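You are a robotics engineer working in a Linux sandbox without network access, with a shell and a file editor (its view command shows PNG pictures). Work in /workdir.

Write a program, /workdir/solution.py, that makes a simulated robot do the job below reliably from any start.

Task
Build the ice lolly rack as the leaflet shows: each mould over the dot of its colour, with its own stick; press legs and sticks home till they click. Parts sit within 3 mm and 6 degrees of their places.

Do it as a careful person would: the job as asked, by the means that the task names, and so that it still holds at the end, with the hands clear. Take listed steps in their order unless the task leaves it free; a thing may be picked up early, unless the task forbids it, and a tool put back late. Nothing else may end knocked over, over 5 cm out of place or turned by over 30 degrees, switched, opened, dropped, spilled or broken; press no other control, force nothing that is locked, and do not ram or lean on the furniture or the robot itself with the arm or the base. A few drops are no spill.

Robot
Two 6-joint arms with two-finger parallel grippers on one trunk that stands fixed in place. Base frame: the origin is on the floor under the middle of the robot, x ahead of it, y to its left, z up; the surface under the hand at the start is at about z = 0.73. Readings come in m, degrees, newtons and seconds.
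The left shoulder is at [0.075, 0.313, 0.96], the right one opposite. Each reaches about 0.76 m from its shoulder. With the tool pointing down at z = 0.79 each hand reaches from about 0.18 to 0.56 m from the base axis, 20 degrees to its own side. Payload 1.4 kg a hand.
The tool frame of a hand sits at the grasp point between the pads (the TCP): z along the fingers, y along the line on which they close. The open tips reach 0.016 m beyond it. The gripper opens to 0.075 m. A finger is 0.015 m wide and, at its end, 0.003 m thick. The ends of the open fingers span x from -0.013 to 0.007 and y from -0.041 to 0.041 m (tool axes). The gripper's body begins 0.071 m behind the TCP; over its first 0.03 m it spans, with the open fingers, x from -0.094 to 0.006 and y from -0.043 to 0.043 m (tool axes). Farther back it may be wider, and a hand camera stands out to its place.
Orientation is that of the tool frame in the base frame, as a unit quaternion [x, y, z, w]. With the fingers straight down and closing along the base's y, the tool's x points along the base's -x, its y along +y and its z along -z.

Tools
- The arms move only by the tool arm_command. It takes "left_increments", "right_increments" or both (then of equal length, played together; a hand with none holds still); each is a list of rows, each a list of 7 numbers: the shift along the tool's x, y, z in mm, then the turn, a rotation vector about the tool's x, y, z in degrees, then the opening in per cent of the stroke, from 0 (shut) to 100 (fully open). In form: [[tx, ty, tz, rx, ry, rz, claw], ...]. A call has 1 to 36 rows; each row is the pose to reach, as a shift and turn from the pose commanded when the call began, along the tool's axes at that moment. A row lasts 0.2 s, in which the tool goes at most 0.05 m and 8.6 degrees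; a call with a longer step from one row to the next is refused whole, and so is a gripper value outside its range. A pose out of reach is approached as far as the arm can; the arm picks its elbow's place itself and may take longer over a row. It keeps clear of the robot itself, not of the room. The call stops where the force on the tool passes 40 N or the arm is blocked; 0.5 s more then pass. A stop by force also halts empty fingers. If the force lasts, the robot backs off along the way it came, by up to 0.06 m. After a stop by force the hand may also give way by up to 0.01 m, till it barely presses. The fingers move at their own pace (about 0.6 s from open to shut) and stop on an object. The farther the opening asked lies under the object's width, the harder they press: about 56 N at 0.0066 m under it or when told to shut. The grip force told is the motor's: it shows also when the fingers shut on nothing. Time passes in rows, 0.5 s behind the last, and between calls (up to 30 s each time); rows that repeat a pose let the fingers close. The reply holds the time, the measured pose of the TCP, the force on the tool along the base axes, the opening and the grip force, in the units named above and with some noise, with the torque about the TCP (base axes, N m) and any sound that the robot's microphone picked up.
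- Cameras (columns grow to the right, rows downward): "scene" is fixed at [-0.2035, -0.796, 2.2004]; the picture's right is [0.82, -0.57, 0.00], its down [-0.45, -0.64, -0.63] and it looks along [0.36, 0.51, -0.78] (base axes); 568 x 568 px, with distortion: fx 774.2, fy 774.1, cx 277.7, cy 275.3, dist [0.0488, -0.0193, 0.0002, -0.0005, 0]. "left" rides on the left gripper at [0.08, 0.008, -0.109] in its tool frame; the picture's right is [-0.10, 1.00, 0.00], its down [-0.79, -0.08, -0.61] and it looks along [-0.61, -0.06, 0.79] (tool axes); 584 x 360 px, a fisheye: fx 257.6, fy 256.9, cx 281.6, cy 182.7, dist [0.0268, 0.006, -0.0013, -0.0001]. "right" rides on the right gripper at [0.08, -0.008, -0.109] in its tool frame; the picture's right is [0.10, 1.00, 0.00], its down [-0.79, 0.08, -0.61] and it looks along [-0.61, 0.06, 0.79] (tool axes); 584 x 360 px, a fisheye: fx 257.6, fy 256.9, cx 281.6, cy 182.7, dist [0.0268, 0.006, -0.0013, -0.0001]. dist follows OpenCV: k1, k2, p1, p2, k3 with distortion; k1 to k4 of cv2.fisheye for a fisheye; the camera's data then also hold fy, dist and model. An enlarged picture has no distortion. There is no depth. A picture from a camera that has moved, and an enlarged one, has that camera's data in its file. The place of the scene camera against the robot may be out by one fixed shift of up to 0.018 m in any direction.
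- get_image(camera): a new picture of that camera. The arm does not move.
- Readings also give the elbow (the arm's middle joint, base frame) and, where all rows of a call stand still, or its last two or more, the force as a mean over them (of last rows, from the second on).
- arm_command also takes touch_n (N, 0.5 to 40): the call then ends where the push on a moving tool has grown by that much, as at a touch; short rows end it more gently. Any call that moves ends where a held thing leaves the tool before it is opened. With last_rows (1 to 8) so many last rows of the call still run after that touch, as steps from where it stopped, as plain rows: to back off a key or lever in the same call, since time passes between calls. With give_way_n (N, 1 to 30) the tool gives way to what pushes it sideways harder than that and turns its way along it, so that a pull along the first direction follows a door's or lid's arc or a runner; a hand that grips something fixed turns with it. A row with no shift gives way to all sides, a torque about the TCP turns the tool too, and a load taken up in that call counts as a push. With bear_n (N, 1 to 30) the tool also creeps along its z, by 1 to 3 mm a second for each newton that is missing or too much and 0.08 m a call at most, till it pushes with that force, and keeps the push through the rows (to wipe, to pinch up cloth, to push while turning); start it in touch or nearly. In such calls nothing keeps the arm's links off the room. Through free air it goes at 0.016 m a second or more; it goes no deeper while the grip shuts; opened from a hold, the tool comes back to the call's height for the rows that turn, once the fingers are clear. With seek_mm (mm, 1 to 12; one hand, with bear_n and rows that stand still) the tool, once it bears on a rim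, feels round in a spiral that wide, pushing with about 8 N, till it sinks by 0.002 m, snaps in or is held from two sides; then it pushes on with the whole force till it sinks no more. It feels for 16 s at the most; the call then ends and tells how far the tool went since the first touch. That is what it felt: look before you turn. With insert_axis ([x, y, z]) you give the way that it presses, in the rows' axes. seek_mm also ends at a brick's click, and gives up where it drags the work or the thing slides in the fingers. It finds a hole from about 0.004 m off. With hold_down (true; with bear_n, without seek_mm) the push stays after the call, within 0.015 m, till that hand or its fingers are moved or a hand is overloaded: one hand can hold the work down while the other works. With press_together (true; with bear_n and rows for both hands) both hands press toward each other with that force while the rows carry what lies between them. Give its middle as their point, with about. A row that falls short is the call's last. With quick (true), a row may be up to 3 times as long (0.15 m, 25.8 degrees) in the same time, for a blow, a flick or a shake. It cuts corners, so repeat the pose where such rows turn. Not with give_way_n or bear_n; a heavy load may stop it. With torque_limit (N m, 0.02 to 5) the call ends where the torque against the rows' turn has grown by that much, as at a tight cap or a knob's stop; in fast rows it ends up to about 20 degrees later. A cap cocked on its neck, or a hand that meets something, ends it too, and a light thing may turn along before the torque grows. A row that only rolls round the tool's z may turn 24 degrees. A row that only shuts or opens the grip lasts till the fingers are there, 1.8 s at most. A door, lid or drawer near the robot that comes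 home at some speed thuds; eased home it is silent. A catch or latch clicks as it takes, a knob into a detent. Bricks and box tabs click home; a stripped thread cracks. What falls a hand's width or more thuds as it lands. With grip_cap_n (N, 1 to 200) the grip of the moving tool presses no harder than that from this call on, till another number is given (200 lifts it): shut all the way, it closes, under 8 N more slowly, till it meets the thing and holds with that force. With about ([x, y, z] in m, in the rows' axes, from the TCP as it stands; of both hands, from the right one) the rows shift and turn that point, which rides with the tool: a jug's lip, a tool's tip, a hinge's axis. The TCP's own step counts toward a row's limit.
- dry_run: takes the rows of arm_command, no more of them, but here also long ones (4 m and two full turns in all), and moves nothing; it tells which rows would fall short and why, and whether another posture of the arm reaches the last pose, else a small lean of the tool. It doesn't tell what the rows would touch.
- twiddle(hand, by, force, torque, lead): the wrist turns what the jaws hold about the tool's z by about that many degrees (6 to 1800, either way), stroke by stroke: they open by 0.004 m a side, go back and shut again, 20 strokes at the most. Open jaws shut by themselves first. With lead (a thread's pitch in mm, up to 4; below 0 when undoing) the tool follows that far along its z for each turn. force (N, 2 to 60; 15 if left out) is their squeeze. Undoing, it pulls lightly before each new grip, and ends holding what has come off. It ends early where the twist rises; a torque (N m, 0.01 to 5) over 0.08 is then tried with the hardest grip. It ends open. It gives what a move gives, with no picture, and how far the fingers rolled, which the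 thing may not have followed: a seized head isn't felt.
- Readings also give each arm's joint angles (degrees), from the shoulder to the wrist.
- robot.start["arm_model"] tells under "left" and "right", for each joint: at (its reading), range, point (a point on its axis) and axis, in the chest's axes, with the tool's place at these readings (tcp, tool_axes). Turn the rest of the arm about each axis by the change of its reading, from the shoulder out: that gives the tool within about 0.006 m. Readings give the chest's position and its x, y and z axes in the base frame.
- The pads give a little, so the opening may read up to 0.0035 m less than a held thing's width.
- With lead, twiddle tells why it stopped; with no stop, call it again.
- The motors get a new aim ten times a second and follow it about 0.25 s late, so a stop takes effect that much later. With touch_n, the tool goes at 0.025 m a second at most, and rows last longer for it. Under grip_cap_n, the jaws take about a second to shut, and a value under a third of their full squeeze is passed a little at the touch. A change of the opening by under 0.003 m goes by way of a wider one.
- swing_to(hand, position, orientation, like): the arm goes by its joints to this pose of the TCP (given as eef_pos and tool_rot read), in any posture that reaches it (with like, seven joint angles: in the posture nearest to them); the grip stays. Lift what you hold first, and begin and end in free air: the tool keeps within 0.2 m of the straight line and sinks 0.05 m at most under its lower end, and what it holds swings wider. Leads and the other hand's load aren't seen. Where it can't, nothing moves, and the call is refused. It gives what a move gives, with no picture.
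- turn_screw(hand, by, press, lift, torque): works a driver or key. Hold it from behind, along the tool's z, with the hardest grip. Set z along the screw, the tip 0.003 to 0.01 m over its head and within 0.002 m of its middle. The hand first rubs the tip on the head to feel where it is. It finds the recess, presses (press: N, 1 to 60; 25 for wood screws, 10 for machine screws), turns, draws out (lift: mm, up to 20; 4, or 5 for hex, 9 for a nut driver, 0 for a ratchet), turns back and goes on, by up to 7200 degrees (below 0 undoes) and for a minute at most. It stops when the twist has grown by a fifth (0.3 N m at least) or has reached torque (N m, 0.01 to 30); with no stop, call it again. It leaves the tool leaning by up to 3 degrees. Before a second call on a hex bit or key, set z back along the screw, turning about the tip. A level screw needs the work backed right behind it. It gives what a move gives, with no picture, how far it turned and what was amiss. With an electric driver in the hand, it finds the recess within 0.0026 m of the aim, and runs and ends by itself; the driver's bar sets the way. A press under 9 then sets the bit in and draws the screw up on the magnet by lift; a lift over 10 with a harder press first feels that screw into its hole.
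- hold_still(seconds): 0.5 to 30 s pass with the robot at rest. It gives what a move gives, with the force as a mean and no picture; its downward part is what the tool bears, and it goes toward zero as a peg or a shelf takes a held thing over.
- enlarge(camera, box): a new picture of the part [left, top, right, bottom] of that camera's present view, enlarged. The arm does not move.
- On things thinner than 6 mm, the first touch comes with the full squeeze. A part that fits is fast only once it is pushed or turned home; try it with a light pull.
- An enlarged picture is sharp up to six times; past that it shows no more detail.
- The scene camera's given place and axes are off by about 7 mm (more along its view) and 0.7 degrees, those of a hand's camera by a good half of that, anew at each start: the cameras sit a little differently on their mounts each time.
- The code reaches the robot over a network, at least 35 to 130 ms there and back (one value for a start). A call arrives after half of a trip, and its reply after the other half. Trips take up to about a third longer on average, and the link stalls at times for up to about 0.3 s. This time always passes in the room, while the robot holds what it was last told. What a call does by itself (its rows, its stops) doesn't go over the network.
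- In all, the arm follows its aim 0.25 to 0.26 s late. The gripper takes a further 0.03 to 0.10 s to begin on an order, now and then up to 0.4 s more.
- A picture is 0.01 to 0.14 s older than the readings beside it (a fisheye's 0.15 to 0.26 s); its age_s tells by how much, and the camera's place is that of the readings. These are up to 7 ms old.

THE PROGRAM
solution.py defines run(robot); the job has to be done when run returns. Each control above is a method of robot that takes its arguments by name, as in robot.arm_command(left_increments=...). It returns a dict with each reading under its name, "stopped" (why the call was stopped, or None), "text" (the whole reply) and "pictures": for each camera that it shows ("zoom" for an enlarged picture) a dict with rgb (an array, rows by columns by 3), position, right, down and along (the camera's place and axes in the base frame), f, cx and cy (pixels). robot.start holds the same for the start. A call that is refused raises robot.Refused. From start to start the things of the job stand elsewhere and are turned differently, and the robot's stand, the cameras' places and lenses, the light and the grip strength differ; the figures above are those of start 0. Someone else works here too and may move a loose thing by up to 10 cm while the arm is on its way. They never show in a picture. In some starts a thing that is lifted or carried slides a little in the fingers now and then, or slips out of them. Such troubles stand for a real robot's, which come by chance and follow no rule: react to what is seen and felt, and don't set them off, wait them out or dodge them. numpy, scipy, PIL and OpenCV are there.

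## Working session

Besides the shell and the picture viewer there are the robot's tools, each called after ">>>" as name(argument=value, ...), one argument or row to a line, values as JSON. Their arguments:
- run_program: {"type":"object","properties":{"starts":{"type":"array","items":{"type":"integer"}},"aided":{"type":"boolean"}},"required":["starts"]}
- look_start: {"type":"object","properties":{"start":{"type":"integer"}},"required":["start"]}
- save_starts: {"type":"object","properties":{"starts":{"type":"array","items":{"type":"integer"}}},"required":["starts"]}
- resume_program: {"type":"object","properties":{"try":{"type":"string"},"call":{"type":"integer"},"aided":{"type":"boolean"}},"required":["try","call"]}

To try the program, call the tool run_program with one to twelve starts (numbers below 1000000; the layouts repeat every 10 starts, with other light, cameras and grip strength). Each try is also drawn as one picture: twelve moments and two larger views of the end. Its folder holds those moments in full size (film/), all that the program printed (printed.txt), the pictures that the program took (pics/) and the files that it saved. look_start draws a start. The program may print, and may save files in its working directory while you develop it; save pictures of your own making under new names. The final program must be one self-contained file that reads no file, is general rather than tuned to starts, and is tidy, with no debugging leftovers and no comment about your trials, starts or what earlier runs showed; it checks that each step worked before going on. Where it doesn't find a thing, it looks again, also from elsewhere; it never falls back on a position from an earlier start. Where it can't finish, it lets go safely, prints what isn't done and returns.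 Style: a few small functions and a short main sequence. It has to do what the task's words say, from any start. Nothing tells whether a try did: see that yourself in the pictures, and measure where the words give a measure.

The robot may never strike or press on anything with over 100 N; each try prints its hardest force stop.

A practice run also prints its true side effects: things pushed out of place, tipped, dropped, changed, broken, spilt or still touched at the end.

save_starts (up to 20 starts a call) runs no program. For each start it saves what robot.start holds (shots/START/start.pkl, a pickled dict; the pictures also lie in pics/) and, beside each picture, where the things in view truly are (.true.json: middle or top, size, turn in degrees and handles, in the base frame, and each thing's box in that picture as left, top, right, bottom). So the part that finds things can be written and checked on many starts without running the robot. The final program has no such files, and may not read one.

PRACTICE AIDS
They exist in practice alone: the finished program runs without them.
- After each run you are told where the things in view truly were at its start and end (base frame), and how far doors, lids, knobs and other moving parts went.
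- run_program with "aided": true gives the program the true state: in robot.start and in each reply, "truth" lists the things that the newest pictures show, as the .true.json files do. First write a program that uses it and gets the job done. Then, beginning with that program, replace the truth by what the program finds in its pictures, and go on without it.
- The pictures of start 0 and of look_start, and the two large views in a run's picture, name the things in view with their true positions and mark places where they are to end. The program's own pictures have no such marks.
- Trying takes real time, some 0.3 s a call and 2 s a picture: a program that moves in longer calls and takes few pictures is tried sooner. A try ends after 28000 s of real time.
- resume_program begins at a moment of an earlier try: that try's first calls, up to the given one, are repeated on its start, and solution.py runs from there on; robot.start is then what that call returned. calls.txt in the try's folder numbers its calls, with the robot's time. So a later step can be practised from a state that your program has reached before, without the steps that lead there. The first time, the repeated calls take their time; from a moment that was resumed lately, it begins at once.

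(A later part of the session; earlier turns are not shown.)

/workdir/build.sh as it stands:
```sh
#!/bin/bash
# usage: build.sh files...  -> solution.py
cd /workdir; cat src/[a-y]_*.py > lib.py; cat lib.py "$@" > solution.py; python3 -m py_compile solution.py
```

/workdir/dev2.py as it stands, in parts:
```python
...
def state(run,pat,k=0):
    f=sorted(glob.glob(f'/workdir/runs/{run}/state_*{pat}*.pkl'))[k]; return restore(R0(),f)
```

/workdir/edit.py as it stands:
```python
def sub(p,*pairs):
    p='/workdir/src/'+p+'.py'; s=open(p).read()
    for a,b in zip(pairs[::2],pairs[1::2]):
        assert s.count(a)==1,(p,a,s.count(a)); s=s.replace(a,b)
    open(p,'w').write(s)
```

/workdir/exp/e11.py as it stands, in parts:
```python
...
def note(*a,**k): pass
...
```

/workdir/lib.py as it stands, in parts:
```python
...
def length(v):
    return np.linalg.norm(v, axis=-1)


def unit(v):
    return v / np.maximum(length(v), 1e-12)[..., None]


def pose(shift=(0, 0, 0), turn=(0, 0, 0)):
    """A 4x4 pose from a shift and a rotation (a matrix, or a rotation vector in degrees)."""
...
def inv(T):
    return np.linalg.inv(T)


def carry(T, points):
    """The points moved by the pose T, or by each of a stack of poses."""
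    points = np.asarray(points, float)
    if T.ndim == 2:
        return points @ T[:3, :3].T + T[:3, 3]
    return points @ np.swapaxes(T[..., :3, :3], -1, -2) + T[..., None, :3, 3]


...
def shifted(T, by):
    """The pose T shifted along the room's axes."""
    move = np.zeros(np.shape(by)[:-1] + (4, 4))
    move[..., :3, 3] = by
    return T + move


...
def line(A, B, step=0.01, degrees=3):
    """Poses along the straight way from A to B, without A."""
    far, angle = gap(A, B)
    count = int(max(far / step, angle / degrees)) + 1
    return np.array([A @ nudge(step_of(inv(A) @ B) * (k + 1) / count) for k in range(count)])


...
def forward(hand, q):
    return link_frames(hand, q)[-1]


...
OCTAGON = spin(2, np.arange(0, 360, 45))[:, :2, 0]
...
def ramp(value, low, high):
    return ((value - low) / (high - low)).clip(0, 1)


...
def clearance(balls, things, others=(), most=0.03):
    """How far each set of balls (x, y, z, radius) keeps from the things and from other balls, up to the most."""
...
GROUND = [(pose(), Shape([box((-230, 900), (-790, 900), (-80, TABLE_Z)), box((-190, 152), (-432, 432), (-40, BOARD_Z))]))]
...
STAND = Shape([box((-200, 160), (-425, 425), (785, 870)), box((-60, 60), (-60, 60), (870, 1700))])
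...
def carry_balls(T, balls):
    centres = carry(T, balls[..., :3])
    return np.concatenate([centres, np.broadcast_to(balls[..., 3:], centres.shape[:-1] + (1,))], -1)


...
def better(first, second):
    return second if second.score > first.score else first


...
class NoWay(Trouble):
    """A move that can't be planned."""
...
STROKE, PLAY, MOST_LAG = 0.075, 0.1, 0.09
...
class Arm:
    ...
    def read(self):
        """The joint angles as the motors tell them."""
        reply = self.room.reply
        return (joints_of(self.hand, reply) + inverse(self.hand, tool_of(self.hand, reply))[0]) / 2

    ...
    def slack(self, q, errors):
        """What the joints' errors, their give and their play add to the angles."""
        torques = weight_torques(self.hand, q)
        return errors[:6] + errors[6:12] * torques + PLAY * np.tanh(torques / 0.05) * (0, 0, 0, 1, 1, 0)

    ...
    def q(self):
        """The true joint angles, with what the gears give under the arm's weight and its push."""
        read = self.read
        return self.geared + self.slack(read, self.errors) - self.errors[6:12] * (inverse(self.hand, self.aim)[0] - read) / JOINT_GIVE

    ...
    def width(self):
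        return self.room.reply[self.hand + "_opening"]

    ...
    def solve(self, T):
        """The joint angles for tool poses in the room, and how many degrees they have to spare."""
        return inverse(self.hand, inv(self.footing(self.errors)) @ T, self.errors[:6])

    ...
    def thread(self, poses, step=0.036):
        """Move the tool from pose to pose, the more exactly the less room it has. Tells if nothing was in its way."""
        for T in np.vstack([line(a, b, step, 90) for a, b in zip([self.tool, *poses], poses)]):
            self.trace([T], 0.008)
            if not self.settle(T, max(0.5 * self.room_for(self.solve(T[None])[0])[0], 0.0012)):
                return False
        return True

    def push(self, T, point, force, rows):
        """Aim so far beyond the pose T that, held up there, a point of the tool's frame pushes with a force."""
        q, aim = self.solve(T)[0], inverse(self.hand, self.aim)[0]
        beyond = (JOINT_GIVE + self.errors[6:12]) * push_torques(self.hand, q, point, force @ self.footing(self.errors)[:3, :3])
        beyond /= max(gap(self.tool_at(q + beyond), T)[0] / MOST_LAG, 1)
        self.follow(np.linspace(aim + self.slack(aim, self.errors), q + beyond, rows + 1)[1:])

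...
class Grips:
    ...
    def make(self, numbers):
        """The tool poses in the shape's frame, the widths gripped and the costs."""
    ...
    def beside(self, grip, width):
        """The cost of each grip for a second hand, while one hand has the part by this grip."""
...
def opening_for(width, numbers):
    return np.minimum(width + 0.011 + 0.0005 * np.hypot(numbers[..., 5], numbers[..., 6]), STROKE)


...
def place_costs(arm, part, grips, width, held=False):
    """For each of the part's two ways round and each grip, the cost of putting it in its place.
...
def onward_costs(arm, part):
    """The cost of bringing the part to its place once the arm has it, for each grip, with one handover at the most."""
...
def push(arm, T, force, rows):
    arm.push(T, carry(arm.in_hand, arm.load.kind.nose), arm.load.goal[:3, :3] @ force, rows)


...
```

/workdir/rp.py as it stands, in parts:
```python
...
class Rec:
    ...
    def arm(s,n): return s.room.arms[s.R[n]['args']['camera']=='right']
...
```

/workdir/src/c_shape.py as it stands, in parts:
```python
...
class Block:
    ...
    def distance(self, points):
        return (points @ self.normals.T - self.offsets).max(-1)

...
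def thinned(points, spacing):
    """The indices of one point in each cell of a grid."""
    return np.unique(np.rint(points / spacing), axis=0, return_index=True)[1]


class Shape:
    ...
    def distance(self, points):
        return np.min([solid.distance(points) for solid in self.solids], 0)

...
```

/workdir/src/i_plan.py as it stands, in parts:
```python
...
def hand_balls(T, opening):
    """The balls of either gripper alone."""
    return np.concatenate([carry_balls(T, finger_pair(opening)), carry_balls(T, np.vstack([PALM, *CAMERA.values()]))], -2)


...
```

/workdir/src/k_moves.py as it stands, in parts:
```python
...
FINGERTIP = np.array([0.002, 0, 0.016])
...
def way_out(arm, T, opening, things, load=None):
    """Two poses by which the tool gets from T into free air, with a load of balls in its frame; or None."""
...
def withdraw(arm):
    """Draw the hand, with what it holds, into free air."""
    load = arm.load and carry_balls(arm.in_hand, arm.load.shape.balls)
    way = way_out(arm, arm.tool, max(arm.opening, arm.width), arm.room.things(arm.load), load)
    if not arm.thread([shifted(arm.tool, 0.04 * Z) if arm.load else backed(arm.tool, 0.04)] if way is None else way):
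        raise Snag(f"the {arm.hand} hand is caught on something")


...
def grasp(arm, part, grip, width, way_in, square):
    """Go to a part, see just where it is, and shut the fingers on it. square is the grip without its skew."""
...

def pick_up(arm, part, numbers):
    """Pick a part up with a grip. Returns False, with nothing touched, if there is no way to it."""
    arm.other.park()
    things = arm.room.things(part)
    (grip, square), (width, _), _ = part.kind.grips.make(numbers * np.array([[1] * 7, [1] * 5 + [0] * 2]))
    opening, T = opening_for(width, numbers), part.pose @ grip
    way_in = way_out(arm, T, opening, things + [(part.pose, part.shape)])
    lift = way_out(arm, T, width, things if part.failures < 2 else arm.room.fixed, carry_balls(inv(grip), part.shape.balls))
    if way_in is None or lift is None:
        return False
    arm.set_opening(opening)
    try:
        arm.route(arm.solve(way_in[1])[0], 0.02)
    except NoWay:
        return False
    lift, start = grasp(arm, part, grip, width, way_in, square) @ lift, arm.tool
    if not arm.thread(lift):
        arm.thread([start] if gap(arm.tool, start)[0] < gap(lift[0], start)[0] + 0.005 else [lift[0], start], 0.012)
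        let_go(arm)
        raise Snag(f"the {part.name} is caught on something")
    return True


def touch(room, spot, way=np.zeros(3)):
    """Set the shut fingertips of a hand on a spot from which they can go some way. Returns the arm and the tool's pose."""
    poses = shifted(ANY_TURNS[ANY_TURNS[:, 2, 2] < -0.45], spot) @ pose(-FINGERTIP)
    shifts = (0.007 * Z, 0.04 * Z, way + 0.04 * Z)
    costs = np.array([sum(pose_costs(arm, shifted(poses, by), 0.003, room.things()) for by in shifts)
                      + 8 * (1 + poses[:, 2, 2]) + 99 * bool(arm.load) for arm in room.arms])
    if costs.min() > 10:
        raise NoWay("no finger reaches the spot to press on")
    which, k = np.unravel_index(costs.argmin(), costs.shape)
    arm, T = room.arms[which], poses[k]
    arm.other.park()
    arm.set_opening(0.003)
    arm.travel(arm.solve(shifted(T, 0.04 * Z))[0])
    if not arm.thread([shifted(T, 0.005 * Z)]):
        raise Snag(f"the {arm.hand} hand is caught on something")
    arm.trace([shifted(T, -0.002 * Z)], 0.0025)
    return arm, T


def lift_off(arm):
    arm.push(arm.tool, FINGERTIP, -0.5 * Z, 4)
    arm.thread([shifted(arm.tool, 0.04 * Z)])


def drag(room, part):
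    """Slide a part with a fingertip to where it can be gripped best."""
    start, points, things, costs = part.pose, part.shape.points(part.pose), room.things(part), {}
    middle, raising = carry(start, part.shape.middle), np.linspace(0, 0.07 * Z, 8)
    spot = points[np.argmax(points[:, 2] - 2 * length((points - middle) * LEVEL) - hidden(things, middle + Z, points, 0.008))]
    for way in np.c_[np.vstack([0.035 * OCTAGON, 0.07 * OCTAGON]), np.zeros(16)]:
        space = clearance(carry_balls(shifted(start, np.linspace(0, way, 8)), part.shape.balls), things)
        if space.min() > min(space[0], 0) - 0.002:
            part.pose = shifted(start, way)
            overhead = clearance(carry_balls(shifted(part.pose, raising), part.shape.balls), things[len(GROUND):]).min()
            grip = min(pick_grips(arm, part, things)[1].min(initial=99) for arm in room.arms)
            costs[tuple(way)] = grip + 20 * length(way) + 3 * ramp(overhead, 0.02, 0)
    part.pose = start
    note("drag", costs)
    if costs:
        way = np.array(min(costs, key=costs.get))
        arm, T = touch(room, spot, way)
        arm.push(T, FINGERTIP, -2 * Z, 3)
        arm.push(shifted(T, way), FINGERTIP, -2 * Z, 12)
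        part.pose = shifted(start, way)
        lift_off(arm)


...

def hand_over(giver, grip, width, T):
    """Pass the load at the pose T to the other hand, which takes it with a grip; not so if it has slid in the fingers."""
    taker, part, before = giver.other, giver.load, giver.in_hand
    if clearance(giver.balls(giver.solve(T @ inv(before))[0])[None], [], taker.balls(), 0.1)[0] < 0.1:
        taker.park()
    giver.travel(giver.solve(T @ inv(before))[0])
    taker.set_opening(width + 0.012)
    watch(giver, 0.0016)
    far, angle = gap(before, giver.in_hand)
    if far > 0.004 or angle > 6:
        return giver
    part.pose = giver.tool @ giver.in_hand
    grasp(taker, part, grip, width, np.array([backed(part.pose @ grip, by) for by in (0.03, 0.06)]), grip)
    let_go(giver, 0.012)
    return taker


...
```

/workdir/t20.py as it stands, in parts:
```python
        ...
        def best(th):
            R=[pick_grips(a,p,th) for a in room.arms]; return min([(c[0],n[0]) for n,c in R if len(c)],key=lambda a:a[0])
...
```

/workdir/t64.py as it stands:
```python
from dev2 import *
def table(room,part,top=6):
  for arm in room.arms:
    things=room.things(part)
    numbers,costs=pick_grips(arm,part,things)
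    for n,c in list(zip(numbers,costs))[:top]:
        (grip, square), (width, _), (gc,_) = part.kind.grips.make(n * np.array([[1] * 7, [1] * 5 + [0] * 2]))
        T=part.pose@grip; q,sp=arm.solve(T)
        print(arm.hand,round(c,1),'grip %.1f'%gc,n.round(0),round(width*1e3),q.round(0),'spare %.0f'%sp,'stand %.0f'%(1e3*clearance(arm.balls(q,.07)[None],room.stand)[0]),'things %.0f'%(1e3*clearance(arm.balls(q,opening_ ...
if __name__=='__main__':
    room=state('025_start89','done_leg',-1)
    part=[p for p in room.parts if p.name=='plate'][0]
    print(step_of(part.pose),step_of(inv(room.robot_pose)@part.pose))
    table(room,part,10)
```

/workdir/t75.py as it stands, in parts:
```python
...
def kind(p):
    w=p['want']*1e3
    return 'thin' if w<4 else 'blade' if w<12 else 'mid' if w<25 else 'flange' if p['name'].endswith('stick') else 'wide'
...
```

View /workdir/v/a.jpg

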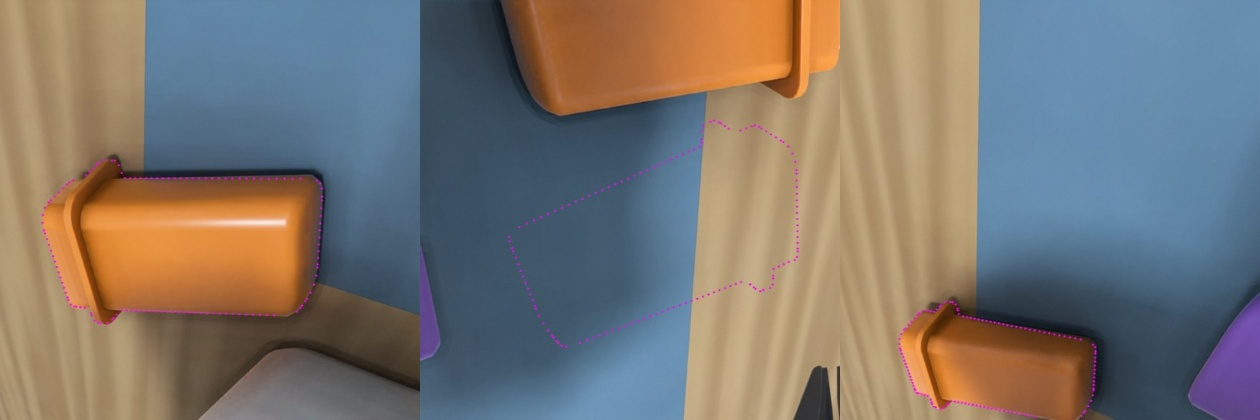

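```bash
cd /workdir; sed -n 1,95p src/a_geom.py; ls exp; cat exp/devlog.py exp/b70.py dev2.py edit.py; grep -l "pickle.load\|restore" exp/*.py
```

```text
import contextlib
import copy
import functools
from itertools import chain, islice, product
from typing import NamedTuple

import cv2
import numpy as np
from scipy import ndimage
from scipy.linalg import block_diag
from scipy.optimize import least_squares, linear_sum_assignment
from scipy.spatial.distance import cdist
from scipy.spatial.transform import Rotation

# ---------------------------------------------------------------- poses

X, Y, Z = np.eye(3)
LEVEL = X + Y


def length(v):
    return np.linalg.norm(v, axis=-1)


def unit(v):
    return v / np.maximum(length(v), 1e-12)[..., None]


def pose(shift=(0, 0, 0), turn=(0, 0, 0)):
    """A 4x4 pose from a shift and a rotation (a matrix, or a rotation vector in degrees)."""
    T = np.eye(4)
    turn = np.asarray(turn, float)
    T[:3, :3] = turn if turn.ndim == 2 else cv2.Rodrigues(np.radians(turn))[0]
    T[:3, 3] = shift
    return T


def inv(T):
    return np.linalg.inv(T)


def carry(T, points):
    """The points moved by the pose T, or by each of a stack of poses."""
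    points = np.asarray(points, float)
    if T.ndim == 2:
        return points @ T[:3, :3].T + T[:3, 3]
    return points @ np.swapaxes(T[..., :3, :3], -1, -2) + T[..., None, :3, 3]


def turn_of(T):
    """The rotation vector of a pose, in degrees."""
    return Rotation.from_matrix(T[..., :3, :3]).as_rotvec(degrees=True)


def nudge(step):
    """The pose for a step of three shifts in mm and three turns in degrees."""
    return pose(np.asarray(step[:3]) / 1000, step[3:])


def step_of(T):
    return np.concatenate([T[..., :3, 3] * 1000, turn_of(T)], -1)


def shifted(T, by):
    """The pose T shifted along the room's axes."""
    move = np.zeros(np.shape(by)[:-1] + (4, 4))
    move[..., :3, 3] = by
    return T + move


def gap(A, B):
    """Distance and angle between two poses."""
    D = inv(A) @ B
    return length(D[..., :3, 3]), length(turn_of(D))


def line(A, B, step=0.01, degrees=3):
    """Poses along the straight way from A to B, without A."""
    far, angle = gap(A, B)
    count = int(max(far / step, angle / degrees)) + 1
    return np.array([A @ nudge(step_of(inv(A) @ B) * (k + 1) / count) for k in range(count)])


def spin(axis, degrees):
    """Poses that turn about the x, y or z axis (0, 1, 2)."""
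    a = np.radians(np.asarray(degrees, float))
    T = np.broadcast_to(np.eye(4), a.shape + (4, 4)).copy()
    i, j = (axis + 1) % 3, (axis + 2) % 3
    T[..., i, i] = T[..., j, j] = np.cos(a)
    T[..., j, i] = np.sin(a)
    T[..., i, j] = -np.sin(a)
    return T


# ---------------------------------------------------------------- the arms
b70.py
devlog.py
e1.py
e10.py
e11.py
e2.py
e3.py
e4.py
e5.py
e6.py
e7.py
e8.py
e9.py
none.py
short.py


import pickle, time, traceback, os, json
np.set_printoptions(precision=2,suppress=True,linewidth=170)
BUDGET=[9e9]; _N=[0]; _ROOM=[None]; LOG=open('log.txt','w')
def note(*a,view=None,draw=()):
    f=lambda x: '%.4g'%x if isinstance(x,float) else str(x)
    tag=''
    if view is not None:
        from PIL import Image
        im=view.rgb.copy()
        for T,s in [d for d in draw if d[0] is not None]:
            for p in outline(view,s,T)[1]: cv2.circle(im,tuple(np.rint(p*16).astype(int)),14,(255,0,255),-1,cv2.LINE_AA,4)
        _N[0]+=1; tag='[%03d]'%_N[0]; Image.fromarray(im).save('n%03d.jpg'%_N[0],quality=88)
    r=_ROOM[0]; print('#%d t%.0f r%.0f c%.0f'%(r.robot.n,r.reply['t'],time.time()-r.robot.t0,time.process_time()) if r else '',*map(f,a),tag,file=LOG,flush=True)
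class Logged:
    def __init__(self, robot):
        self._r=robot; self.start=robot.start; self.Refused=robot.Refused; self.n=0; self.t0=time.time(); self.f=open('replies.txt','w'); self.tf=open('truth.jsonl','w')
    def __getattr__(self,name):
        def f(**k):
            if time.time()-self.t0>BUDGET[0]: raise TimeoutError('budget')
            r=getattr(self._r,name)(**k); self.n+=1
            if name in('get_image','enlarge') and r.get('truth'): print(json.dumps([self.n,r['truth']],default=str),file=self.tf,flush=True)
            if 'heard' in r['text']: note('   HEARD',[l for l in r['text'].splitlines() if l.startswith('heard')])
            short={a:(b if not a.endswith('increments') else (len(b),b[-1])) for a,b in k.items()}
            print('##',self.n,name,short,'\n',r['text'] if name not in('get_image','enlarge') else '',file=self.f,flush=True)
            return r
        return f
def show(tag,arm):
    r=arm.room.reply
    note('  ',tag,(offset(arm)*1e3).round(1),'h%.1f'%(height(arm)*1e3),turn_of(inv(arm.load.goal)@arm.tool@arm.in_hand).round(1),r[arm.hand+'_force'],'m%d'%arm.room.missing_clicks)
def dump(room,name):
    d=dict(robot_pose=room.robot_pose,clicks=(room.snaps,room.pops),reply={k:v for k,v in room.reply.items() if k!='pictures'},n=room.robot.n,
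      arms=[dict({k:v for k,v in a.__dict__.items() if k not in('room','load')},load=room.parts.index(a.load) if a.load else None) for a in room.arms],
      parts=[{k:v for k,v in p.__dict__.items() if k not in('kind','shape','onto')} for p in room.parts])
    for a in d['arms']:
        v=copy.copy(a['fisheye']); v.smooth=v.depth=v.rgb=None; v.maps={}; a['fisheye']=v.__dict__
    pickle.dump(d,open('state_%04d_%s.pkl'%(room.robot.n,name.replace(' ','_')),'wb'))
def restore(robot,path):
    d=pickle.load(open(path,'rb'))
    room=Room.__new__(Room); room.robot=robot; room.reply={**d['reply']}; room.random=np.random.default_rng(0); room.snaps,room.pops=d['clicks'] if isinstance(d.get('clicks'),tuple) else (d.get('clicks',0),0); room.robot_pose=d['robot_pose']; robot.n=d['n']
    room.fixed=GROUND+WOODWORK+PALE_THINGS; room.arms=[]; room.steps=leaflet_steps(list(COLOURS)); room.parts=sum(room.steps,[])
    if len(d['parts'])==16:
        for p,s in zip(room.parts[1:],d['parts']): p.pose,p.score=s['pose'],s['score']
    else:
        for p,s in zip(room.parts,d['parts']): p.__dict__.update(s)
    for s in d['arms']:
        a=Arm.__new__(Arm); a.__dict__.update(s); a.room=room; v=View.__new__(View); v.__dict__.update(s['fisheye']); a.fisheye=v; a.load=None if s['load'] is None else room.parts[s['load']]; room.arms.append(a); a.__dict__.setdefault('aim',tool_of(a.hand,room.reply)); a.__dict__.setdefault('in_hand',None); a.__dict__.setdefault('swivel',a.read[0])
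    _ROOM[0]=room; room.place_stand()
    return room
_run=run; _init=Room.__init__
def _init2(self,robot): _init(self,robot); _ROOM[0]=self
Room.__init__=_init2
def run(robot):
    try: _run(Logged(robot))
    except Exception: traceback.print_exc(file=LOG); LOG.flush(); print('CRASH')
BUDGET[0]=95*60
from dev import *
import lib, io, re, time
exec(open('/workdir/exp/devlog.py').read().split("def restore")[0].replace("LOG=open('log.txt','w')","LOG=sys.stdout"))
exec("def restore"+open('/workdir/exp/devlog.py').read().split("def restore")[1].split("_run=run")[0])
class R0:
    Refused=RuntimeError; n=0; t0=0
def state(run,pat,k=0):
    f=sorted(glob.glob(f'/workdir/runs/{run}/state_*{pat}*.pkl'))[k]; return restore(R0(),f)
def sub(p,*pairs):
    p='/workdir/src/'+p+'.py'; s=open(p).read()
    for a,b in zip(pairs[::2],pairs[1::2]):
        assert s.count(a)==1,(p,a,s.count(a)); s=s.replace(a,b)
    open(p,'w').write(s)
exp/devlog.py
exp/e6.py
exp/e7.py
exp/e8.py
```

```bash
cd /workdir; cat src/h_find.py
```

```text
# ---------------------------------------------------------------- finding the parts

def attitudes(tilts, rolls, step):
    return np.array([spin(2, yaw) @ spin(0, tilt) @ spin(2, roll) for tilt in tilts
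                     for roll in (rolls if tilt % 180 else [0]) for yaw in range(0, 360 if tilt % 180 else 180, step)])


LYING_FLAT = attitudes([0], [0], 3)
ANY_WAY_UP = attitudes((0, 18, 65, 85, 104, 122, 180), (0, 45, 90, 135), 15)
TABLE_LOW, TABLE_HIGH = np.array([-0.21, -0.74, -0.022]), np.array([0.32, 0.475, 0.04])


def showing(views, point, within=0.6):
    """The pictures that have a point in them, nearest first."""
    views = [view for view in views if (np.abs(view.pixels(point) / view.size - 0.5) < 0.55).all()
             and length(point - view.T[:3, 3]) < within]
    return sorted(views, key=lambda view: length(point - view.T[:3, 3]))


def recognise(room, part, views, low=TABLE_LOW, high=TABLE_HIGH):
    """The best match for a part that rests on something inside a box."""
    shape, things, best = part.shape, room.things(part), Match(None, 0.0)
    pale = [] if part.look in COLOURS else PALE_THINGS
    alike = [(other.pose, other.shape) for other in room.parts
             if other is not part and other.pose is not None and (pale or other.look == part.look)]
    blotted = [view.without(alike + pale).without(things[len(GROUND):], part.look) for view in views]
    for spot in [None] if shape.rim else hot_spots(part.look, blotted, low, high, 6):
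        if shape.rim:
            starts = guesses(shape, part.look, blotted, LYING_FLAT, (*low[:2], -0.017), (*high[:2], -0.003), 6, things, 0.007)
        else:
            corners = (*spot[:2] - 0.03, low[2]), (*spot[:2] + 0.03, high[2])
            starts = guesses(shape, part.look, showing(blotted, spot), ANY_WAY_UP, *corners, 9, things)
        for T in starts:
            match = fit(shape, part.look, T, showing(views, carry(T, shape.middle))[:7], [10, 10, 10, 12, 12, 12], 0.008, things)
            hover, mistakable = (clearance(carry_balls(match.pose[None], shape.balls), near)[0] for near in (things, pale))
            best = better(best, match._replace(score=match.score * ramp(abs(hover), 0.02, 0.006) * ramp(mistakable, -0.02, 0.02)))
        if best.score > 0.62:
            break
    return best


def refit(room, part, views, spread):
    """The best match near the pose that the part is thought to have. A leg may be the other way up."""
    match = fit(part.shape, part.look, part.pose, views, [spread] * 6, 0.006, room.things(part))
    if part.shape is LEG:
        flipped = fit(LEG, part.look, match.pose @ pose((0, 0, 0.07), (180, 0, 0)), views, [spread] * 6, 0.006, room.things(part))
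        return flipped if flipped.score > match.score + 0.05 else match
    return match


def find_parts(room, views, high=TABLE_HIGH):
    """Find in pictures of the whole table each loose part that is not where it was."""
    loose = sorted((part for part in room.parts if not part.done), key=lambda part: (part.look not in COLOURS, -part.shape.radius))
    for part in loose:
        if part.pose is not None and refit(room, part, showing(views, carry(part.pose, part.shape.middle))[:7], 4).score < 0.45:
            part.pose, part.score = None, 0.0
    for least in (0.45, 0.25):
        for part in loose:
            if part.score < 0.65:
                T, part.score, *_ = recognise(room, part, views, high=high)
                part.pose = T if part.score > least else None


def widened(points, by):
    return points + by * unit(points - points.mean(0))


def close_views(arm, points, but=None, margin=0.02, steepness=0.5, taken=()):
    """Enlarged pictures of some points, one by one, from directions that differ from each other and from those taken."""
    middle, things, other = (points.min(0) + points.max(0)) / 2, arm.room.things(but), arm.other.balls()
    size = length(points - middle).max()
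    lookouts = arm.lookouts(middle, (0.15 + 0.6 * size, 0.27 + 0.6 * size), margin, steepness, max(0.6 - 3 * size, 0))
    q, eyes = (column[:200] for column in lookouts)
    sights, marks = unit(eyes - middle), points[thinned(points, size / 3)] + 0.003 * Z
    cost = np.array([4 * (hidden(things, eye, marks, 0) | shaded(other, eye, marks)).mean() for eye in eyes])
    cost += 3 * (sights[:, 2] - 0.72) ** 2 + 3 * length(eyes - middle) + 0.4 * ramp(q[:, 2], 50, 30)
    used = [unit(view.T[:3, 3] - middle) for view in taken]
    for _ in range(8 if len(q) else 0):
        k = np.argmin(cost + length(q - arm.q) / 300 + sum(2 * (sights @ sight) ** 4 for sight in used))
        cost[k] += 3
        with contextlib.suppress(Trouble):
            arm.travel(q[k])
            used.append(sights[k])
            yield arm.look(widened(points, 0.015))


def nearer_arm(room, point):
    """The arm on the side of a point, with the other one out of its way and its fingers out of its sight."""
    arm = room.arms[int(carry(inv(room.robot_pose), point)[1] < 0)]
    arm.other.park()
    if arm.opening > 0.03:
        arm.set_opening(0.02)
    return arm


def inspect(room, part):
    """Look at a part from close by, and round there if it isn't where it was. Tells if it was found."""
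    shape, middle = part.shape, carry(part.pose, part.shape.middle)
    arm = nearer_arm(room, middle)
    views = list(islice(close_views(arm, shape.points(part.pose), part), 2))
    match = refit(room, part, views, 7)
    note("inspect", match.score, step_of(inv(part.pose) @ match.pose), view=views[0] if views else None, draw=[(match.pose, shape)])
    for reach, enough in ((0.02, 0.75), (0.13, 0.66)):
        if match.score < enough and views:
            if reach > 0.1:
                views += islice(close_views(arm, middle + 0.11 * np.c_[OCTAGON, np.zeros(8)], part), 3)
            low, high = np.maximum(middle - reach, TABLE_LOW), middle + (reach, reach, 0.03)
            match = better(match, recognise(room, part, views, low, high))
            note("inspect wider", reach, match.score, view=views[-1], draw=[(match.pose, shape)])
    part.pose, part.score = match[:2] if match.score > (0.5 if part.look in COLOURS else 0.66) else (None, 0.0)
    return part.pose is not None


def locate(room, part):
    """Make sure where a loose part is, looking over the whole table if need be."""
    if part.pose is None or not inspect(room, part):
        find_parts(room, survey(room.arms[0]) + survey(room.arms[1]), TABLE_HIGH + 0.07 * Z)
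        if part.pose is None or not inspect(room, part):
            part.failures += 2
            raise Trouble(f"the {part.name} is not to be seen")


def find_rack(arm):
    """Look for the rack round the place where it was."""
    room, base = arm.room, arm.room.parts[0]
    views = list(islice(close_views(arm, BASE.points(base.pose, 0.08), base, steepness=0.7), 3))
    middle, reach, best = carry(base.pose, BASE.middle), (0.11, 0.11, 0), Match(None, 0.0)
    turns = spin(2, turn_of(base.pose)[2] + np.arange(-45, 46, 3))
    for T in [base.pose] + guesses(BASE, "white", views, turns, middle - reach, middle + reach, 12) if views else []:
        on_it = [(T @ part.seat, part.shape) for part in room.parts[1:] if part.done]
        best = better(best, fit(BASE, "white", T, views, [20, 20, 1, 0.2, 0.2, 6], 0.012, on_it))
    note("find rack", best.score, view=views[0] if views else None, draw=[(best.pose, BASE)] if best.score else [])
    if best.score > 0.5:
        room.move_rack(best.pose @ inv(base.pose))


def find_board(room):
    """See if the board has been dragged, going by the rack that stands on it."""
    arm, before = min(room.arms, key=lambda arm: bool(arm.load)), room.parts[0].pose
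    arm.other.park()
    find_rack(arm)
    change = room.parts[0].pose @ inv(before)
    change, corners = shifted(change, -change[2, 3] * Z), WOODWORK[0][1].corners
    note("board", step_of(change))
    if length(carry(change, corners) - corners).max() > 0.006:
        room.move_board(change)


def sight_seat(room, onto, views):
    """Measure where a part of the rack is, and shift the pictures so that they agree on it. Tells if it is there."""
    starts = [onto.pose @ pose((x, y, -room.parts[0].pose[2, 3])) for x, y in [(0, 0), *(0.009 * OCTAGON)]]
    spread = [4, 4, 1, 0.05, 0.05, 0.5 if onto.shape.rim else 0.05]
    match = best_fit(onto.shape, onto.look, starts, views, spread, room.things(onto), (0.006,), 0.6)
    for view in views: note("onto", match.score, step_of(inv(onto.pose) @ match.pose), np.ravel(match.shifts), view=view, draw=[(match.pose, onto.shape)])
    if match.score > 0.4:
        room.move_rack(match.pose @ inv(onto.pose))
        for view, shift in zip(views, match.shifts):
            view.centre = view.centre + shift
    return match.score > 0.4
```

```bash
cd /workdir; cat > /tmp/ed1.py <<'E'
from edit import sub
sub('i_plan',
'''        space[able] = clearance(balls, things + arm.room.stand, most=0.015)
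''','''        space[able] = np.minimum(clearance(balls, things + arm.room.stand, most=0.015), stand_room(arm, q[able]))
''',
'''def pose_costs(arm, T, opening, things):''','''def stand_room(arm, q):
    """How far the hand keeps from the stand as the robot's own guard reckons it: by the readings, and as if wide open."""
    return clearance(hand_balls(forward(arm.hand, q - arm.slack(q, arm.errors)), STROKE + 0.008), [(pose(), STAND)], most=0.015)


def pose_costs(arm, T, opening, things):''',
'''def pick_grips(arm, part, things):''','''def risks(part, T, width, numbers):
    """How likely each grip is to miss, from 0 to 9: for its skew, and for being like one that has been tried."""
    roll, yaw = numbers[:, 5:].T
    risk = (width * np.radians(np.hypot(roll, yaw)) / 0.007).clip(0, 1.7) ** 2 + 4 * ramp(np.abs(roll), 14, 22)
    for far, angle in (gap(other, T) for other in part.tried):
        risk += 2 * np.exp(-(far / 0.008) ** 2 - (angle / 12) ** 2)
    return risk.clip(0, 9)


def pick_grips(arm, part, things):''',
'''        numbers, costs = np.vstack([numbers, tried[keep]]), np.r_[costs, cost]
''','''        cost += risks(part, T[keep], width[keep], tried[keep]) * ramp(cost, 10, 0)
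        numbers, costs = np.vstack([numbers, tried[keep]]), np.r_[costs, cost]
''',
'''self.pose, self.score, self.failures, self.snags = None, 0.0, 0, 0''' if False else '''    pose_dummy''','''''') if False else None
E
sed -i 's/^'"'''"'self.pose, self.score.*$/)/' /tmp/ed1.py; tail -3 /tmp/ed1.py; PYTHONPATH=. python3 /tmp/ed1.py; git diff --stat 2>/dev/null; diff old/src_026/i_plan.py src/i_plan.py; grep -n "def ramp" -A4 src/*.py; cat rp.py; grep -n "def clearance" -A25 src/*.py
```

```text
        numbers, costs = np.vstack([numbers, tried[keep]]), np.r_[costs, cost]
''',
)
101a102,106
> def stand_room(arm, q):
>     """How far the hand keeps from the stand as the robot's own guard reckons it: by the readings, and as if wide open."""
>     return clearance(hand_balls(forward(arm.hand, q - arm.slack(q, arm.errors)), STROKE + 0.008), [(pose(), STAND)], most=0.015)
> 
> 
108c113
<         space[able] = clearance(balls, things + arm.room.stand, most=0.015)
---
>         space[able] = np.minimum(clearance(balls, things + arm.room.stand, most=0.015), stand_room(arm, q[able]))
134a140,148
> def risks(part, T, width, numbers):
>     """How likely each grip is to miss, from 0 to 9: for its skew, and for being like one that has been tried."""
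>     roll, yaw = numbers[:, 5:].T
>     risk = (width * np.radians(np.hypot(roll, yaw)) / 0.007).clip(0, 1.7) ** 2 + 4 * ramp(np.abs(roll), 14, 22)
>     for far, angle in (gap(other, T) for other in part.tried):
>         risk += 2 * np.exp(-(far / 0.008) ** 2 - (angle / 12) ** 2)
>     return risk.clip(0, 9)
> 
> 
148a163
>         cost += risks(part, T[keep], width[keep], tried[keep]) * ramp(cost, 10, 0)
src/b_view.py:77:def ramp(value, low, high):
src/b_view.py-78-    return ((value - low) / (high - low)).clip(0, 1)
src/b_view.py-79-
src/b_view.py-80-
src/b_view.py-81-def likeness(rgb, look):
"""views of a recorded run, rebuilt with the run's calibration"""
from dev2 import *
from t21 import parse
class Rec:
    def __init__(s,run):
        s.run=run; s.room=state(run,'surveyed'); s.R={d['n']:d for d in parse(f'/workdir/runs/{run}/replies.txt')}
        pics=[p for p in sorted(glob.glob(f'/workdir/runs/{run}/pics/*.png'),key=lambda p:int(os.path.basename(p).split('_')[0])) if not os.path.basename(p).startswith('000')]
        s.pics=dict(zip([n for n,d in s.R.items() if d['name'] in('get_image','enlarge')],pics))
    def goto(s,n):
        while 'left_eef_pos' not in s.R[n]: n-=1
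        s.room.reply=s.R[n]
        for a in s.room.arms: a.aim=tool_of(a.hand,s.R[n]); a.swivel=a.read[0]
    def arm(s,n): return s.room.arms[s.R[n]['args']['camera']=='right']
    def view(s,n): s.goto(n); return s.arm(n).view_of(loadpic(s.pics[n]))
src/c_shape.py:128:def clearance(balls, things, others=(), most=0.03):
src/c_shape.py-129-    """How far each set of balls (x, y, z, radius) keeps from the things and from other balls, up to the most."""
src/c_shape.py-130-    if balls.size > 200000:
src/c_shape.py-131-        return np.concatenate([clearance(half, things, others, most) for half in np.array_split(balls, 2)])
src/c_shape.py-132-    flat = balls.reshape(-1, 4)
src/c_shape.py-133-    centre, reach = flat[:, :3], flat[:, 3:] + most
src/c_shape.py-134-    lows, highs, free = (centre - reach).T.copy(), (centre + reach).T.copy(), np.full(len(flat), most)
src/c_shape.py-135-
src/c_shape.py-136-    def within(low, high):
src/c_shape.py-137-        return np.flatnonzero(((highs > low[:, None]) & (lows < high[:, None])).all(0))
src/c_shape.py-138-
src/c_shape.py-139-    for back, solid, low, high in solids_near(things, lows.min(1), highs.max(1)):
src/c_shape.py-140-        i = within(low, high)
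src/c_shape.py-141-        free[i] = np.minimum(free[i], solid.distance(carry(back, centre[i])) - flat[i, 3])
src/c_shape.py-142-    for k in range(0, len(others), 25):
src/c_shape.py-143-        group = others[k:k + 25]
src/c_shape.py-144-        i = within((group[:, :3] - group[:, 3:]).min(0), (group[:, :3] + group[:, 3:]).max(0))
src/c_shape.py-145-        free[i] = np.minimum(free[i], (cdist(centre[i], group[:, :3]) - group[:, 3]).min(1) - flat[i, 3])
src/c_shape.py-146-    return free.reshape(balls.shape[:-1]).min(-1)
src/c_shape.py-147-
src/c_shape.py-148-
src/c_shape.py-149-def hidden(things, eye, points, grow=0.0015):
src/c_shape.py-150-    """Which points lie behind one of the things."""
src/c_shape.py-151-    behind = np.zeros(len(points), bool)
src/c_shape.py-152-    span = np.vstack([points, eye])
src/c_shape.py-153-    for back, solid, _, _ in solids_near(things, span.min(0), span.max(0)):
```

```bash
cd /workdir; cat > /tmp/ed2.py <<'E'
from edit import sub
s=open('/workdir/src/k_moves.py').read()
old=s[s.index('def drag(room, part):'):s.index('def hand_over(')]
new='''def better_spots(room, part):
    """The free ways along which a part can slide to where it can be gripped, the best first."""
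    moved, things, costs = copy.copy(part), room.things(part), {}
    for way in np.c_[np.vstack([0.035 * OCTAGON, 0.07 * OCTAGON]), np.zeros(16)]:
        space = clearance(carry_balls(shifted(part.pose, np.linspace(0, way, 8)), part.shape.balls), things)
        if space.min() > min(space[0], 0) - 0.002:
            moved.pose = shifted(part.pose, way)
            lifted = carry_balls(shifted(moved.pose, np.linspace(0, 0.07 * Z, 8)), part.shape.balls)
            grip = min(pick_grips(arm, moved, things)[1].min(initial=99) for arm in room.arms)
            costs[tuple(way)] = grip + 20 * length(way) + 3 * ramp(clearance(lifted, things[len(GROUND):]).min(), 0.02, 0)
    note("spots", [(np.array(way) * 1e3, round(float(cost), 1)) for way, cost in costs.items()])
    return np.array([way for way in sorted(costs, key=costs.get) if costs[way] < 10])


def shove(room, part):
    """Push a part from its side with the fingertips to where it can be gripped better."""
    for way in better_spots(room, part):
        behind = carry(part.pose, part.shape.middle) - np.arange(0, 0.2, 0.003)[:, None] * unit(way)
        spot = behind[np.argmax(part.shape.distance(carry(inv(part.pose), behind)) > 0.018)]
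        stroke = way + 0.014 * unit(way)
        with contextlib.suppress(NoWay):
            arm, T = touch(room, spot, stroke, part)
            note("shove", arm.hand, way * 1e3, spot * 1e3)
            arm.thread([shifted(T, stroke)])
            part.pose = shifted(part.pose, way)
            return withdraw(arm)


def fetch(room, part):
    """Pick the part up in the way that suits the rest of its journey best. A hard one is left for later at first."""
    options, grips = [], part.kind.grips
    for arm in room.arms if part.snags < 3 else []:
        numbers, costs = pick_grips(arm, part, room.things(part))
        able = np.flatnonzero(costs < (10 if part.failures else 2.5))
        if len(able):
            T, width, _ = grips.make(numbers[able] * (1, 1, 1, 1, 1, 0, 0))
            onward = place_costs(arm, part, T, width).min(0)
            if (costs[able] + onward).min() > costs[0] + 2.5:
                after = onward_costs(arm.other, part)
                for k in np.sort(thinned(numbers[able, :5], 1.5 * grips.cell))[:40]:
                    onward[k] = min(onward[k], (grips.beside(T[k], width[k]) + after).min())
            options += [(cost, arm, grip) for cost, grip in zip(costs[able] + onward, numbers[able]) if cost < 20]
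    options.sort(key=lambda option: option[0])
    for rub, (_, arm, numbers) in product((0, 0.005)[:part.failures + 1], options[:20]):
        note("try", arm.hand, _, numbers, rub)
        if pick_up(arm, part, numbers, rub):
            return arm
    part.snags %= 3
    if part.failures > (3 if options else 1):
        shove(room, part)
    raise NoWay(f"neither hand can get at the {part.name}")


'''
sub('k_moves',old,new,
'''def pick_up(arm, part, numbers):
    """Pick a part up with a grip. Returns False, with nothing touched, if there is no way to it."""
''','''def pick_up(arm, part, numbers, rub):
    """Pick a part up with a grip; it may rub so deep on its way out. Returns False, with nothing touched, if there is no way."""
''',
'''    lift = way_out(arm, T, width, things if part.failures < 2 else arm.room.fixed, carry_balls(inv(grip), part.shape.balls))
''','''    load = carry_balls(inv(grip), part.shape.balls) - (0, 0, 0, rub)
    lift = way_out(arm, T, width, things if part.failures < 2 else arm.room.fixed, load)
''',
'''        return False
    lift, start = grasp(''','''        return False
    part.tried.append(T)
    lift, start = grasp(''',
'''def touch(room, spot, way=np.zeros(3)):''','''def touch(room, spot, way=0.033 * Z, pushed=None):''',
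'''    shifts = (0.007 * Z, 0.04 * Z, way + 0.04 * Z)
    costs = np.array([sum(pose_costs(arm, shifted(poses, by), 0.003, room.things()) for by in shifts)
''','''    checks = ((0.007 * Z, None), (0.04 * Z, None), (0.007 * Z + way, pushed))
    costs = np.array([sum(pose_costs(arm, shifted(poses, by), 0.003, room.things(but)) for by, but in checks)
''',
'''def lift_off(arm):
    arm.push(arm.tool, FINGERTIP, -0.5 * Z, 4)
    arm.thread([shifted(arm.tool, 0.04 * Z)])


''','')
sub('l_place','''    lift_off(arm)
''','''    arm.push(arm.tool, FINGERTIP, -0.5 * Z, 4)
    arm.thread([shifted(arm.tool, 0.04 * Z)])
''')
sub('j_parts','self.pose, self.score, self.failures, self.snags = None, 0.0, 0, 0','self.pose, self.score, self.failures, self.snags, self.tried = None, 0.0, 0, 0, []')
E
PYTHONPATH=. python3 /tmp/ed2.py; ./build.sh; grep -n "lift_off\|drag(" src/*; sed -n 1,127p src/c_shape.py | grep -n "def distance" -A8; OMP_NUM_THREADS=1 python3 t64.py
```

```text
38:    def distance(self, points):
39-        return (points @ self.normals.T - self.offsets).max(-1)
40-
41-    def crossed(self, eye, points, grow=0.0, beyond=1.0):
42-        """Which of the lines from the eye to the points (or so many times as far) pass through the solid."""
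43-        start = (self.offsets + grow - self.normals @ eye)[:, None]
44-        rate = self.normals @ (points - eye).T
45-        t = start / np.where(np.abs(rate) < 1e-12, 1e-12, rate)
46-        return np.where(rate < 0, t, 0).max(0) < np.minimum(np.where(rate >= 0, t, beyond).min(0), beyond)
--
95:    def distance(self, points):
96-        return np.min([solid.distance(points) for solid in self.solids], 0)
97-
98-    def skin(self, spacing):
99-        points, out = (np.vstack(column) for column in zip(*(solid.skin() for solid in self.solids)))
100-        keep = thinned(points, spacing)
101-        return points[keep], out[keep]
102-
103-    def edges(self, eye):
[-124.87   -0.6     0.64    0.08    0.23    0.08] [248.6  -70.61 758.64   0.08   0.23  -0.25]
left 2.5 grip 0.5 [  1.   1.  -5.  -1. 207.   7.  -3.] 56 [-61.  35. 113.  13.  20.  24.] spare 47 stand 19 things 4
left 2.5 grip 0.5 [  1.   1.   6.  -2. 221.   7.  -4.] 56 [-57.  30. 130. -12.  29.  23.] spare 29 stand 18 things 3
left 2.6 grip 0.6 [  1.   1.   7.  -1. 191.   7.  -2.] 56 [-64.  42.  97.  36.  13.  24.] spare 53 stand 19 things 5
left 2.6 grip 0.5 [  1.   1.   6.  -4. 219.   7.  -1.] 56 [-58.  30. 129.  -8.  27.  26.] spare 31 stand 18 things 2
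left 2.7 grip 0.5 [  1.   1.  11.  -3. 181.   8.  -4.] 56 [-65.  50.  84.  50.   9.  22.] spare 39 stand 20 things 3
left 2.7 grip 0.5 [  1.   1.   7.  -2. 191.   8.  -5.] 56 [-64.  43.  96.  36.  13.  22.] spare 53 stand 20 things 3
left 2.9 grip 1.1 [  1.   1.  33.  -3. 233.   7.  -2.] 56 [-50.  29. 145. -35.  38.  26.] spare 15 stand 19 things 3
left 3.0 grip 1.2 [  1.   1.  30.  -1. 230.   8.  -2.] 56 [-51.  28. 141. -27.  37.  27.] spare 18 stand 20 things 4
left 3.0 grip 0.4 [  1.   1.   3.  -1. 167.  10.  -1.] 56 [-68.  67.  55.  75.   5.  22.] spare 14 stand 21 things 4
left 3.0 grip 0.3 [  1.   1.  -0.  -3. 211.   6.  -1.] 56 [-61.  32. 120.   4.  22.  25.] spare 40 stand 17 things 3
right 2.2 grip 0.4 [  1.   0.   3.  -3. 135.  -7.  -0.] 56 [ 40.  19. 152. -16. -39. -44.] spare 8 stand 18 things 3
right 2.3 grip 0.6 [  1.   0.   4.  -0. 141.  -7.  -0.] 56 [ 43.  17. 149.  -8. -34. -42.] spare 12 stand 18 things 6
right 2.3 grip 0.4 [  1.   0.   4.  -4. 140.  -7.  -2.] 56 [ 43.  18. 150. -10. -34. -44.] spare 11 stand 15 things 3
right 2.4 grip 0.7 [  1.   0.  10.  -2. 135.  -7.   2.] 56 [ 41.  19. 151. -17. -39. -41.] spare 9 stand 19 things 4
right 2.5 grip 0.7 [  1.   0.   9.  -0. 167.  -8.   1.] 56 [ 54.  26. 125.  24. -15. -36.] spare 35 stand 20 things 5
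right 2.8 grip 0.8 [  1.   0. -22.  -4. 160.  -6.  -0.] 56 [ 48.  19. 139.  13. -19. -41.] spare 21 stand 17 things 2
right 2.8 grip 0.7 [  1.   0.   9.  -2. 178.  -8.  -0.] 56 [ 57.  33. 115.  36.  -9. -34.] spare 45 stand 19 things 4
right 2.9 grip 1.2 [  1.   0. -33.  -2. 149.  -7.   2.] 56 [ 40.  15. 147.   4. -29. -46.] spare 13 stand 19 things 3
right 3.0 grip 1.2 [  1.   1. -56.  -5. 160.   4.  -6.] 56 [ 24.  17. 156.   4. -21. 109.] spare 4 stand 16 things 4
right 3.0 grip 0.6 [  1.   0. -20.  -3. 198.  -9.   0.] 56 [ 60.  45. 102.  54.  -0. -29.] spare 35 stand 20 things 3
```

```bash
cd /workdir; for r in runs/02[3456]_*; do n=$(grep -c "robot's body" $r/replies.txt); m=$(grep -c "out of reach" $r/replies.txt); [ $m -gt 0 ] && echo $r $n $m; done; grep -h "out of reach" runs/026_start99/replies.txt | head -4 | cut -c1-300; grep -h "out of reach" runs/02[3456]_*/replies.txt | grep -v "robot's body" | head -5 | cut -c1-300
cat > t77.py <<'E'
from dev2 import *
for run in ('024_start79','025_start89','026_start99'):
    room=state(run,'done_leg',-1)
    part=[p for p in room.parts if p.name=='plate'][0]
    for arm in room.arms:
        things=room.things(part)
        numbers,costs=pick_grips(arm,part,things)
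        for n,c in list(zip(numbers,costs))[:2]:
            (grip, square), (width, _), (gc,_) = part.kind.grips.make(n * np.array([[1] * 7, [1] * 5 + [0] * 2]))
            T=part.pose@grip; q,sp=arm.solve(T)
            way=way_out(arm,T,opening_for(width,n),things+[(part.pose,part.shape)])
            lift=way_out(arm,T,width,things,carry_balls(inv(grip),part.shape.balls))
            f=lambda w: None if w is None else (1e3*stand_room(arm,arm.solve(np.vstack([T[None],line(T,w[0],.012),line(w[0],w[1],.02)]))[0])).round(0)
            print(run,arm.hand,round(c,1),n.round(0),f(way),f(lift))
E
OMP_NUM_THREADS=1 python3 t77.py
```

```text
runs/023_start58 0 1
runs/025_start85 0 1
runs/026_start99 15 15
right hand out of reach, approached as far as the arm can: row 5 (row 5: the arm would meet the robot's body; short by 0.009 m and 0.0 degrees)
right hand out of reach, approached as far as the arm can: row 4 (row 4: the arm would meet the robot's body; short by 0.008 m and 0.0 degrees)
right hand out of reach, approached as far as the arm can: row 1 (row 1: the arm would meet the robot's body; short by 0.006 m and 0.0 degrees)
right hand out of reach, approached as far as the arm can: row 1 (row 1: the arm would meet the robot's body; short by 0.006 m and 0.0 degrees)
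left hand out of reach, approached as far as the arm can: row 8 (row 8: joint 4 at its end (1 is at the shoulder); short by 0.002 m and 3.0 degrees)
right hand out of reach, approached as far as the arm can: row 1 (row 1: joint 6 at its end (1 is at the shoulder); short by 0.006 m and 1.0 degrees)Traceback (most recent call last):
  File "/workdir/t77.py", line 3, in <module>
    room=state(run,'done_leg',-1)
  File "/workdir/dev2.py", line 8, in state
    f=sorted(glob.glob(f'/workdir/runs/{run}/state_*{pat}*.pkl'))[k]; return restore(R0(),f)
      ~~~~~~~~~~~~~~~~~~~~~~~~~~~~~~~~~~~~~~~~~~~~~~~~~~~~~~~~~~~^^^
IndexError: list index out of range
```

```bash
cd /workdir; sed -i "s/'024_start79',//" t77.py; OMP_NUM_THREADS=1 python3 t77.py; grep -n "===== plate" -A12 runs/025_start89/log.txt | cut -c1-150 | head -30; grep -n "===== plate" -A8 runs/023_start59/log.txt | cut -c1-150 | head -30
```

```text
025_start89 left 2.5 [  1.   1.  -5.  -1. 207.   7.  -3.] [ 3.  4.  6.  8.  8. 11.] [3. 3. 3. 3. 5. 9.]
025_start89 left 2.5 [  1.   1.   6.  -2. 221.   7.  -4.] [ 3.  4.  6.  8.  4. -0.] [3. 3. 3. 3. 4. 6.]
025_start89 right 2.6 [  1.   0. -22.  -2. 160.  -7.  -1.] [ 3.  4.  4.  4.  5.  5. 10. 15. 15.] [ 3.  4.  4.  4. -2. -6.]
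025_start89 right 2.6 [  1.   0. -13.  -0. 134.  -8.   1.] [ 5.  7.  9. 11.  5. -1.] [ 5.  5.  6.  6. -0. -5.]
026_start99 left 2.2 [  1.   1.   5.  -1. 214.   7.  -4.] [ 3.  5.  7.  9.  9. 11.] [3. 4. 4. 4. 4. 8.]
026_start99 left 2.3 [  1.   1.   7.  -2. 211.   6.  -3.] [ 2.  4.  5.  7.  3. -1.] [2. 2. 3. 3. 3. 7.]
026_start99 right 2.2 [  1.   0.  -9.  -2. 166.  -7.  -0.] None [  3.  -2.  -8. -13. -18. -23. -28. -25. -16.  -8.]
026_start99 right 2.2 [  1.   0. -10.  -3. 164.  -7.  -0.] [  3.  -2.  -8. -13. -13. -10.  -7.  -2.] [  3.  -3. -10. -16. -23. -25. -20. -15. -11.  -7.]
105:#325 t530 r1333 c81 ===== plate 0 
106-#332 t540 r1350 c81 inspect 0.9909 [-0.02  0.84  0.4  -0.09 -0.37  0.05] [027]
107-#332 t540 r1351 c83 try right 1.034 [  1.     0.     3.34   1.29 181.01 -11.23  -0.17] 
108-#336 t548 r1364 c83 pre-grasp 0.8891 [ 0.02 -0.12  0.21 -0.06 -0.04  0.03] [028]
109-#341 t556 r1377 c83 gripped [ 0.01 -0.15 -0.71  0.36  0.04 -0.36] 0.0096 0.0565 
110-#342 t556 r1380 c83    HEARD ['heard: thud, thud'] 
111-#343 t557 r1385 c83    HEARD ['heard: thud'] 
112-#343 t560 r1385 c83 TROUBLE the fingers have missed the plate 
113:#343 t560 r1385 c83 ===== plate 1 
114-#350 t570 r1406 c83 inspect 0.04893 [ 0.99  3.6   0.3  -0.16  0.51  0.61] [029]
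115-#350 t570 r1407 c84 inspect wider 0.02 0.04893 [030]
116-#360 t584 r1439 c85 inspect wider 0.13 0.04893 [031]
117-#431 t676 r1663 c96 TROUBLE the plate is not to be seen 
118:#431 t676 r1663 c96 ===== plate 4 
119-#499 t770 r1894 c105 TROUBLE the plate is not to be seen 
120:#499 t770 r1894 c105 ===== plate 7 
121-#567 t861 r2107 c114 TROUBLE the plate is not to be seen 
122:#567 t861 r2107 c114 ===== plate 10 
123-#636 t956 r2317 c123 TROUBLE the plate is not to be seen 
124:#636 t956 r2317 c123 ===== plate 13 
125-#706 t1052 r2539 c131 TROUBLE the plate is not to be seen 
126:#706 t1052 r2539 c131 ===== plate 16 
127-#775 t1148 r2743 c141 TROUBLE the plate is not to be seen 
110:#298 t490 r1141 c79 ===== plate 0 
111-#307 t508 r1167 c80 inspect 0.9746 [-1.01 -1.27  0.91 -0.44  0.07 -0.16] [035]
112-#307 t508 r1169 c81 try right 0.984 [  1.     0.    -5.42  -0.5  183.61 -10.43   3.99] 
113-#311 t516 r1179 c82 pre-grasp 0.8752 [-0.16 -0.4  -0.07  0.09  0.1   0.12] [036]
114-#315 t523 r1189 c82 gripped [-0.95  0.36 -0.99  0.12  0.05  0.08] 0.0559 0.0565 
115-#317 t526 r1195 c82 own right 0.01488 pass None 
116-#320 t530 r1206 c82 watch 0.61 1.379 [ 0.53  1.97  0.53 10.36 -0.55 -3.84] 0.0558 [037]
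117-#324 t537 r1222 c84 watch 0.7582 0.7088 [ 0.48  1.76  0.98 10.66 -0.3  -3.63] 0.0558 [038]
118-#327 t543 r1235 c86 watch 0.7729 0.595 [-0.16  1.32  1.95 10.33 -0.47 -3.62] 0.0558 [039]
```

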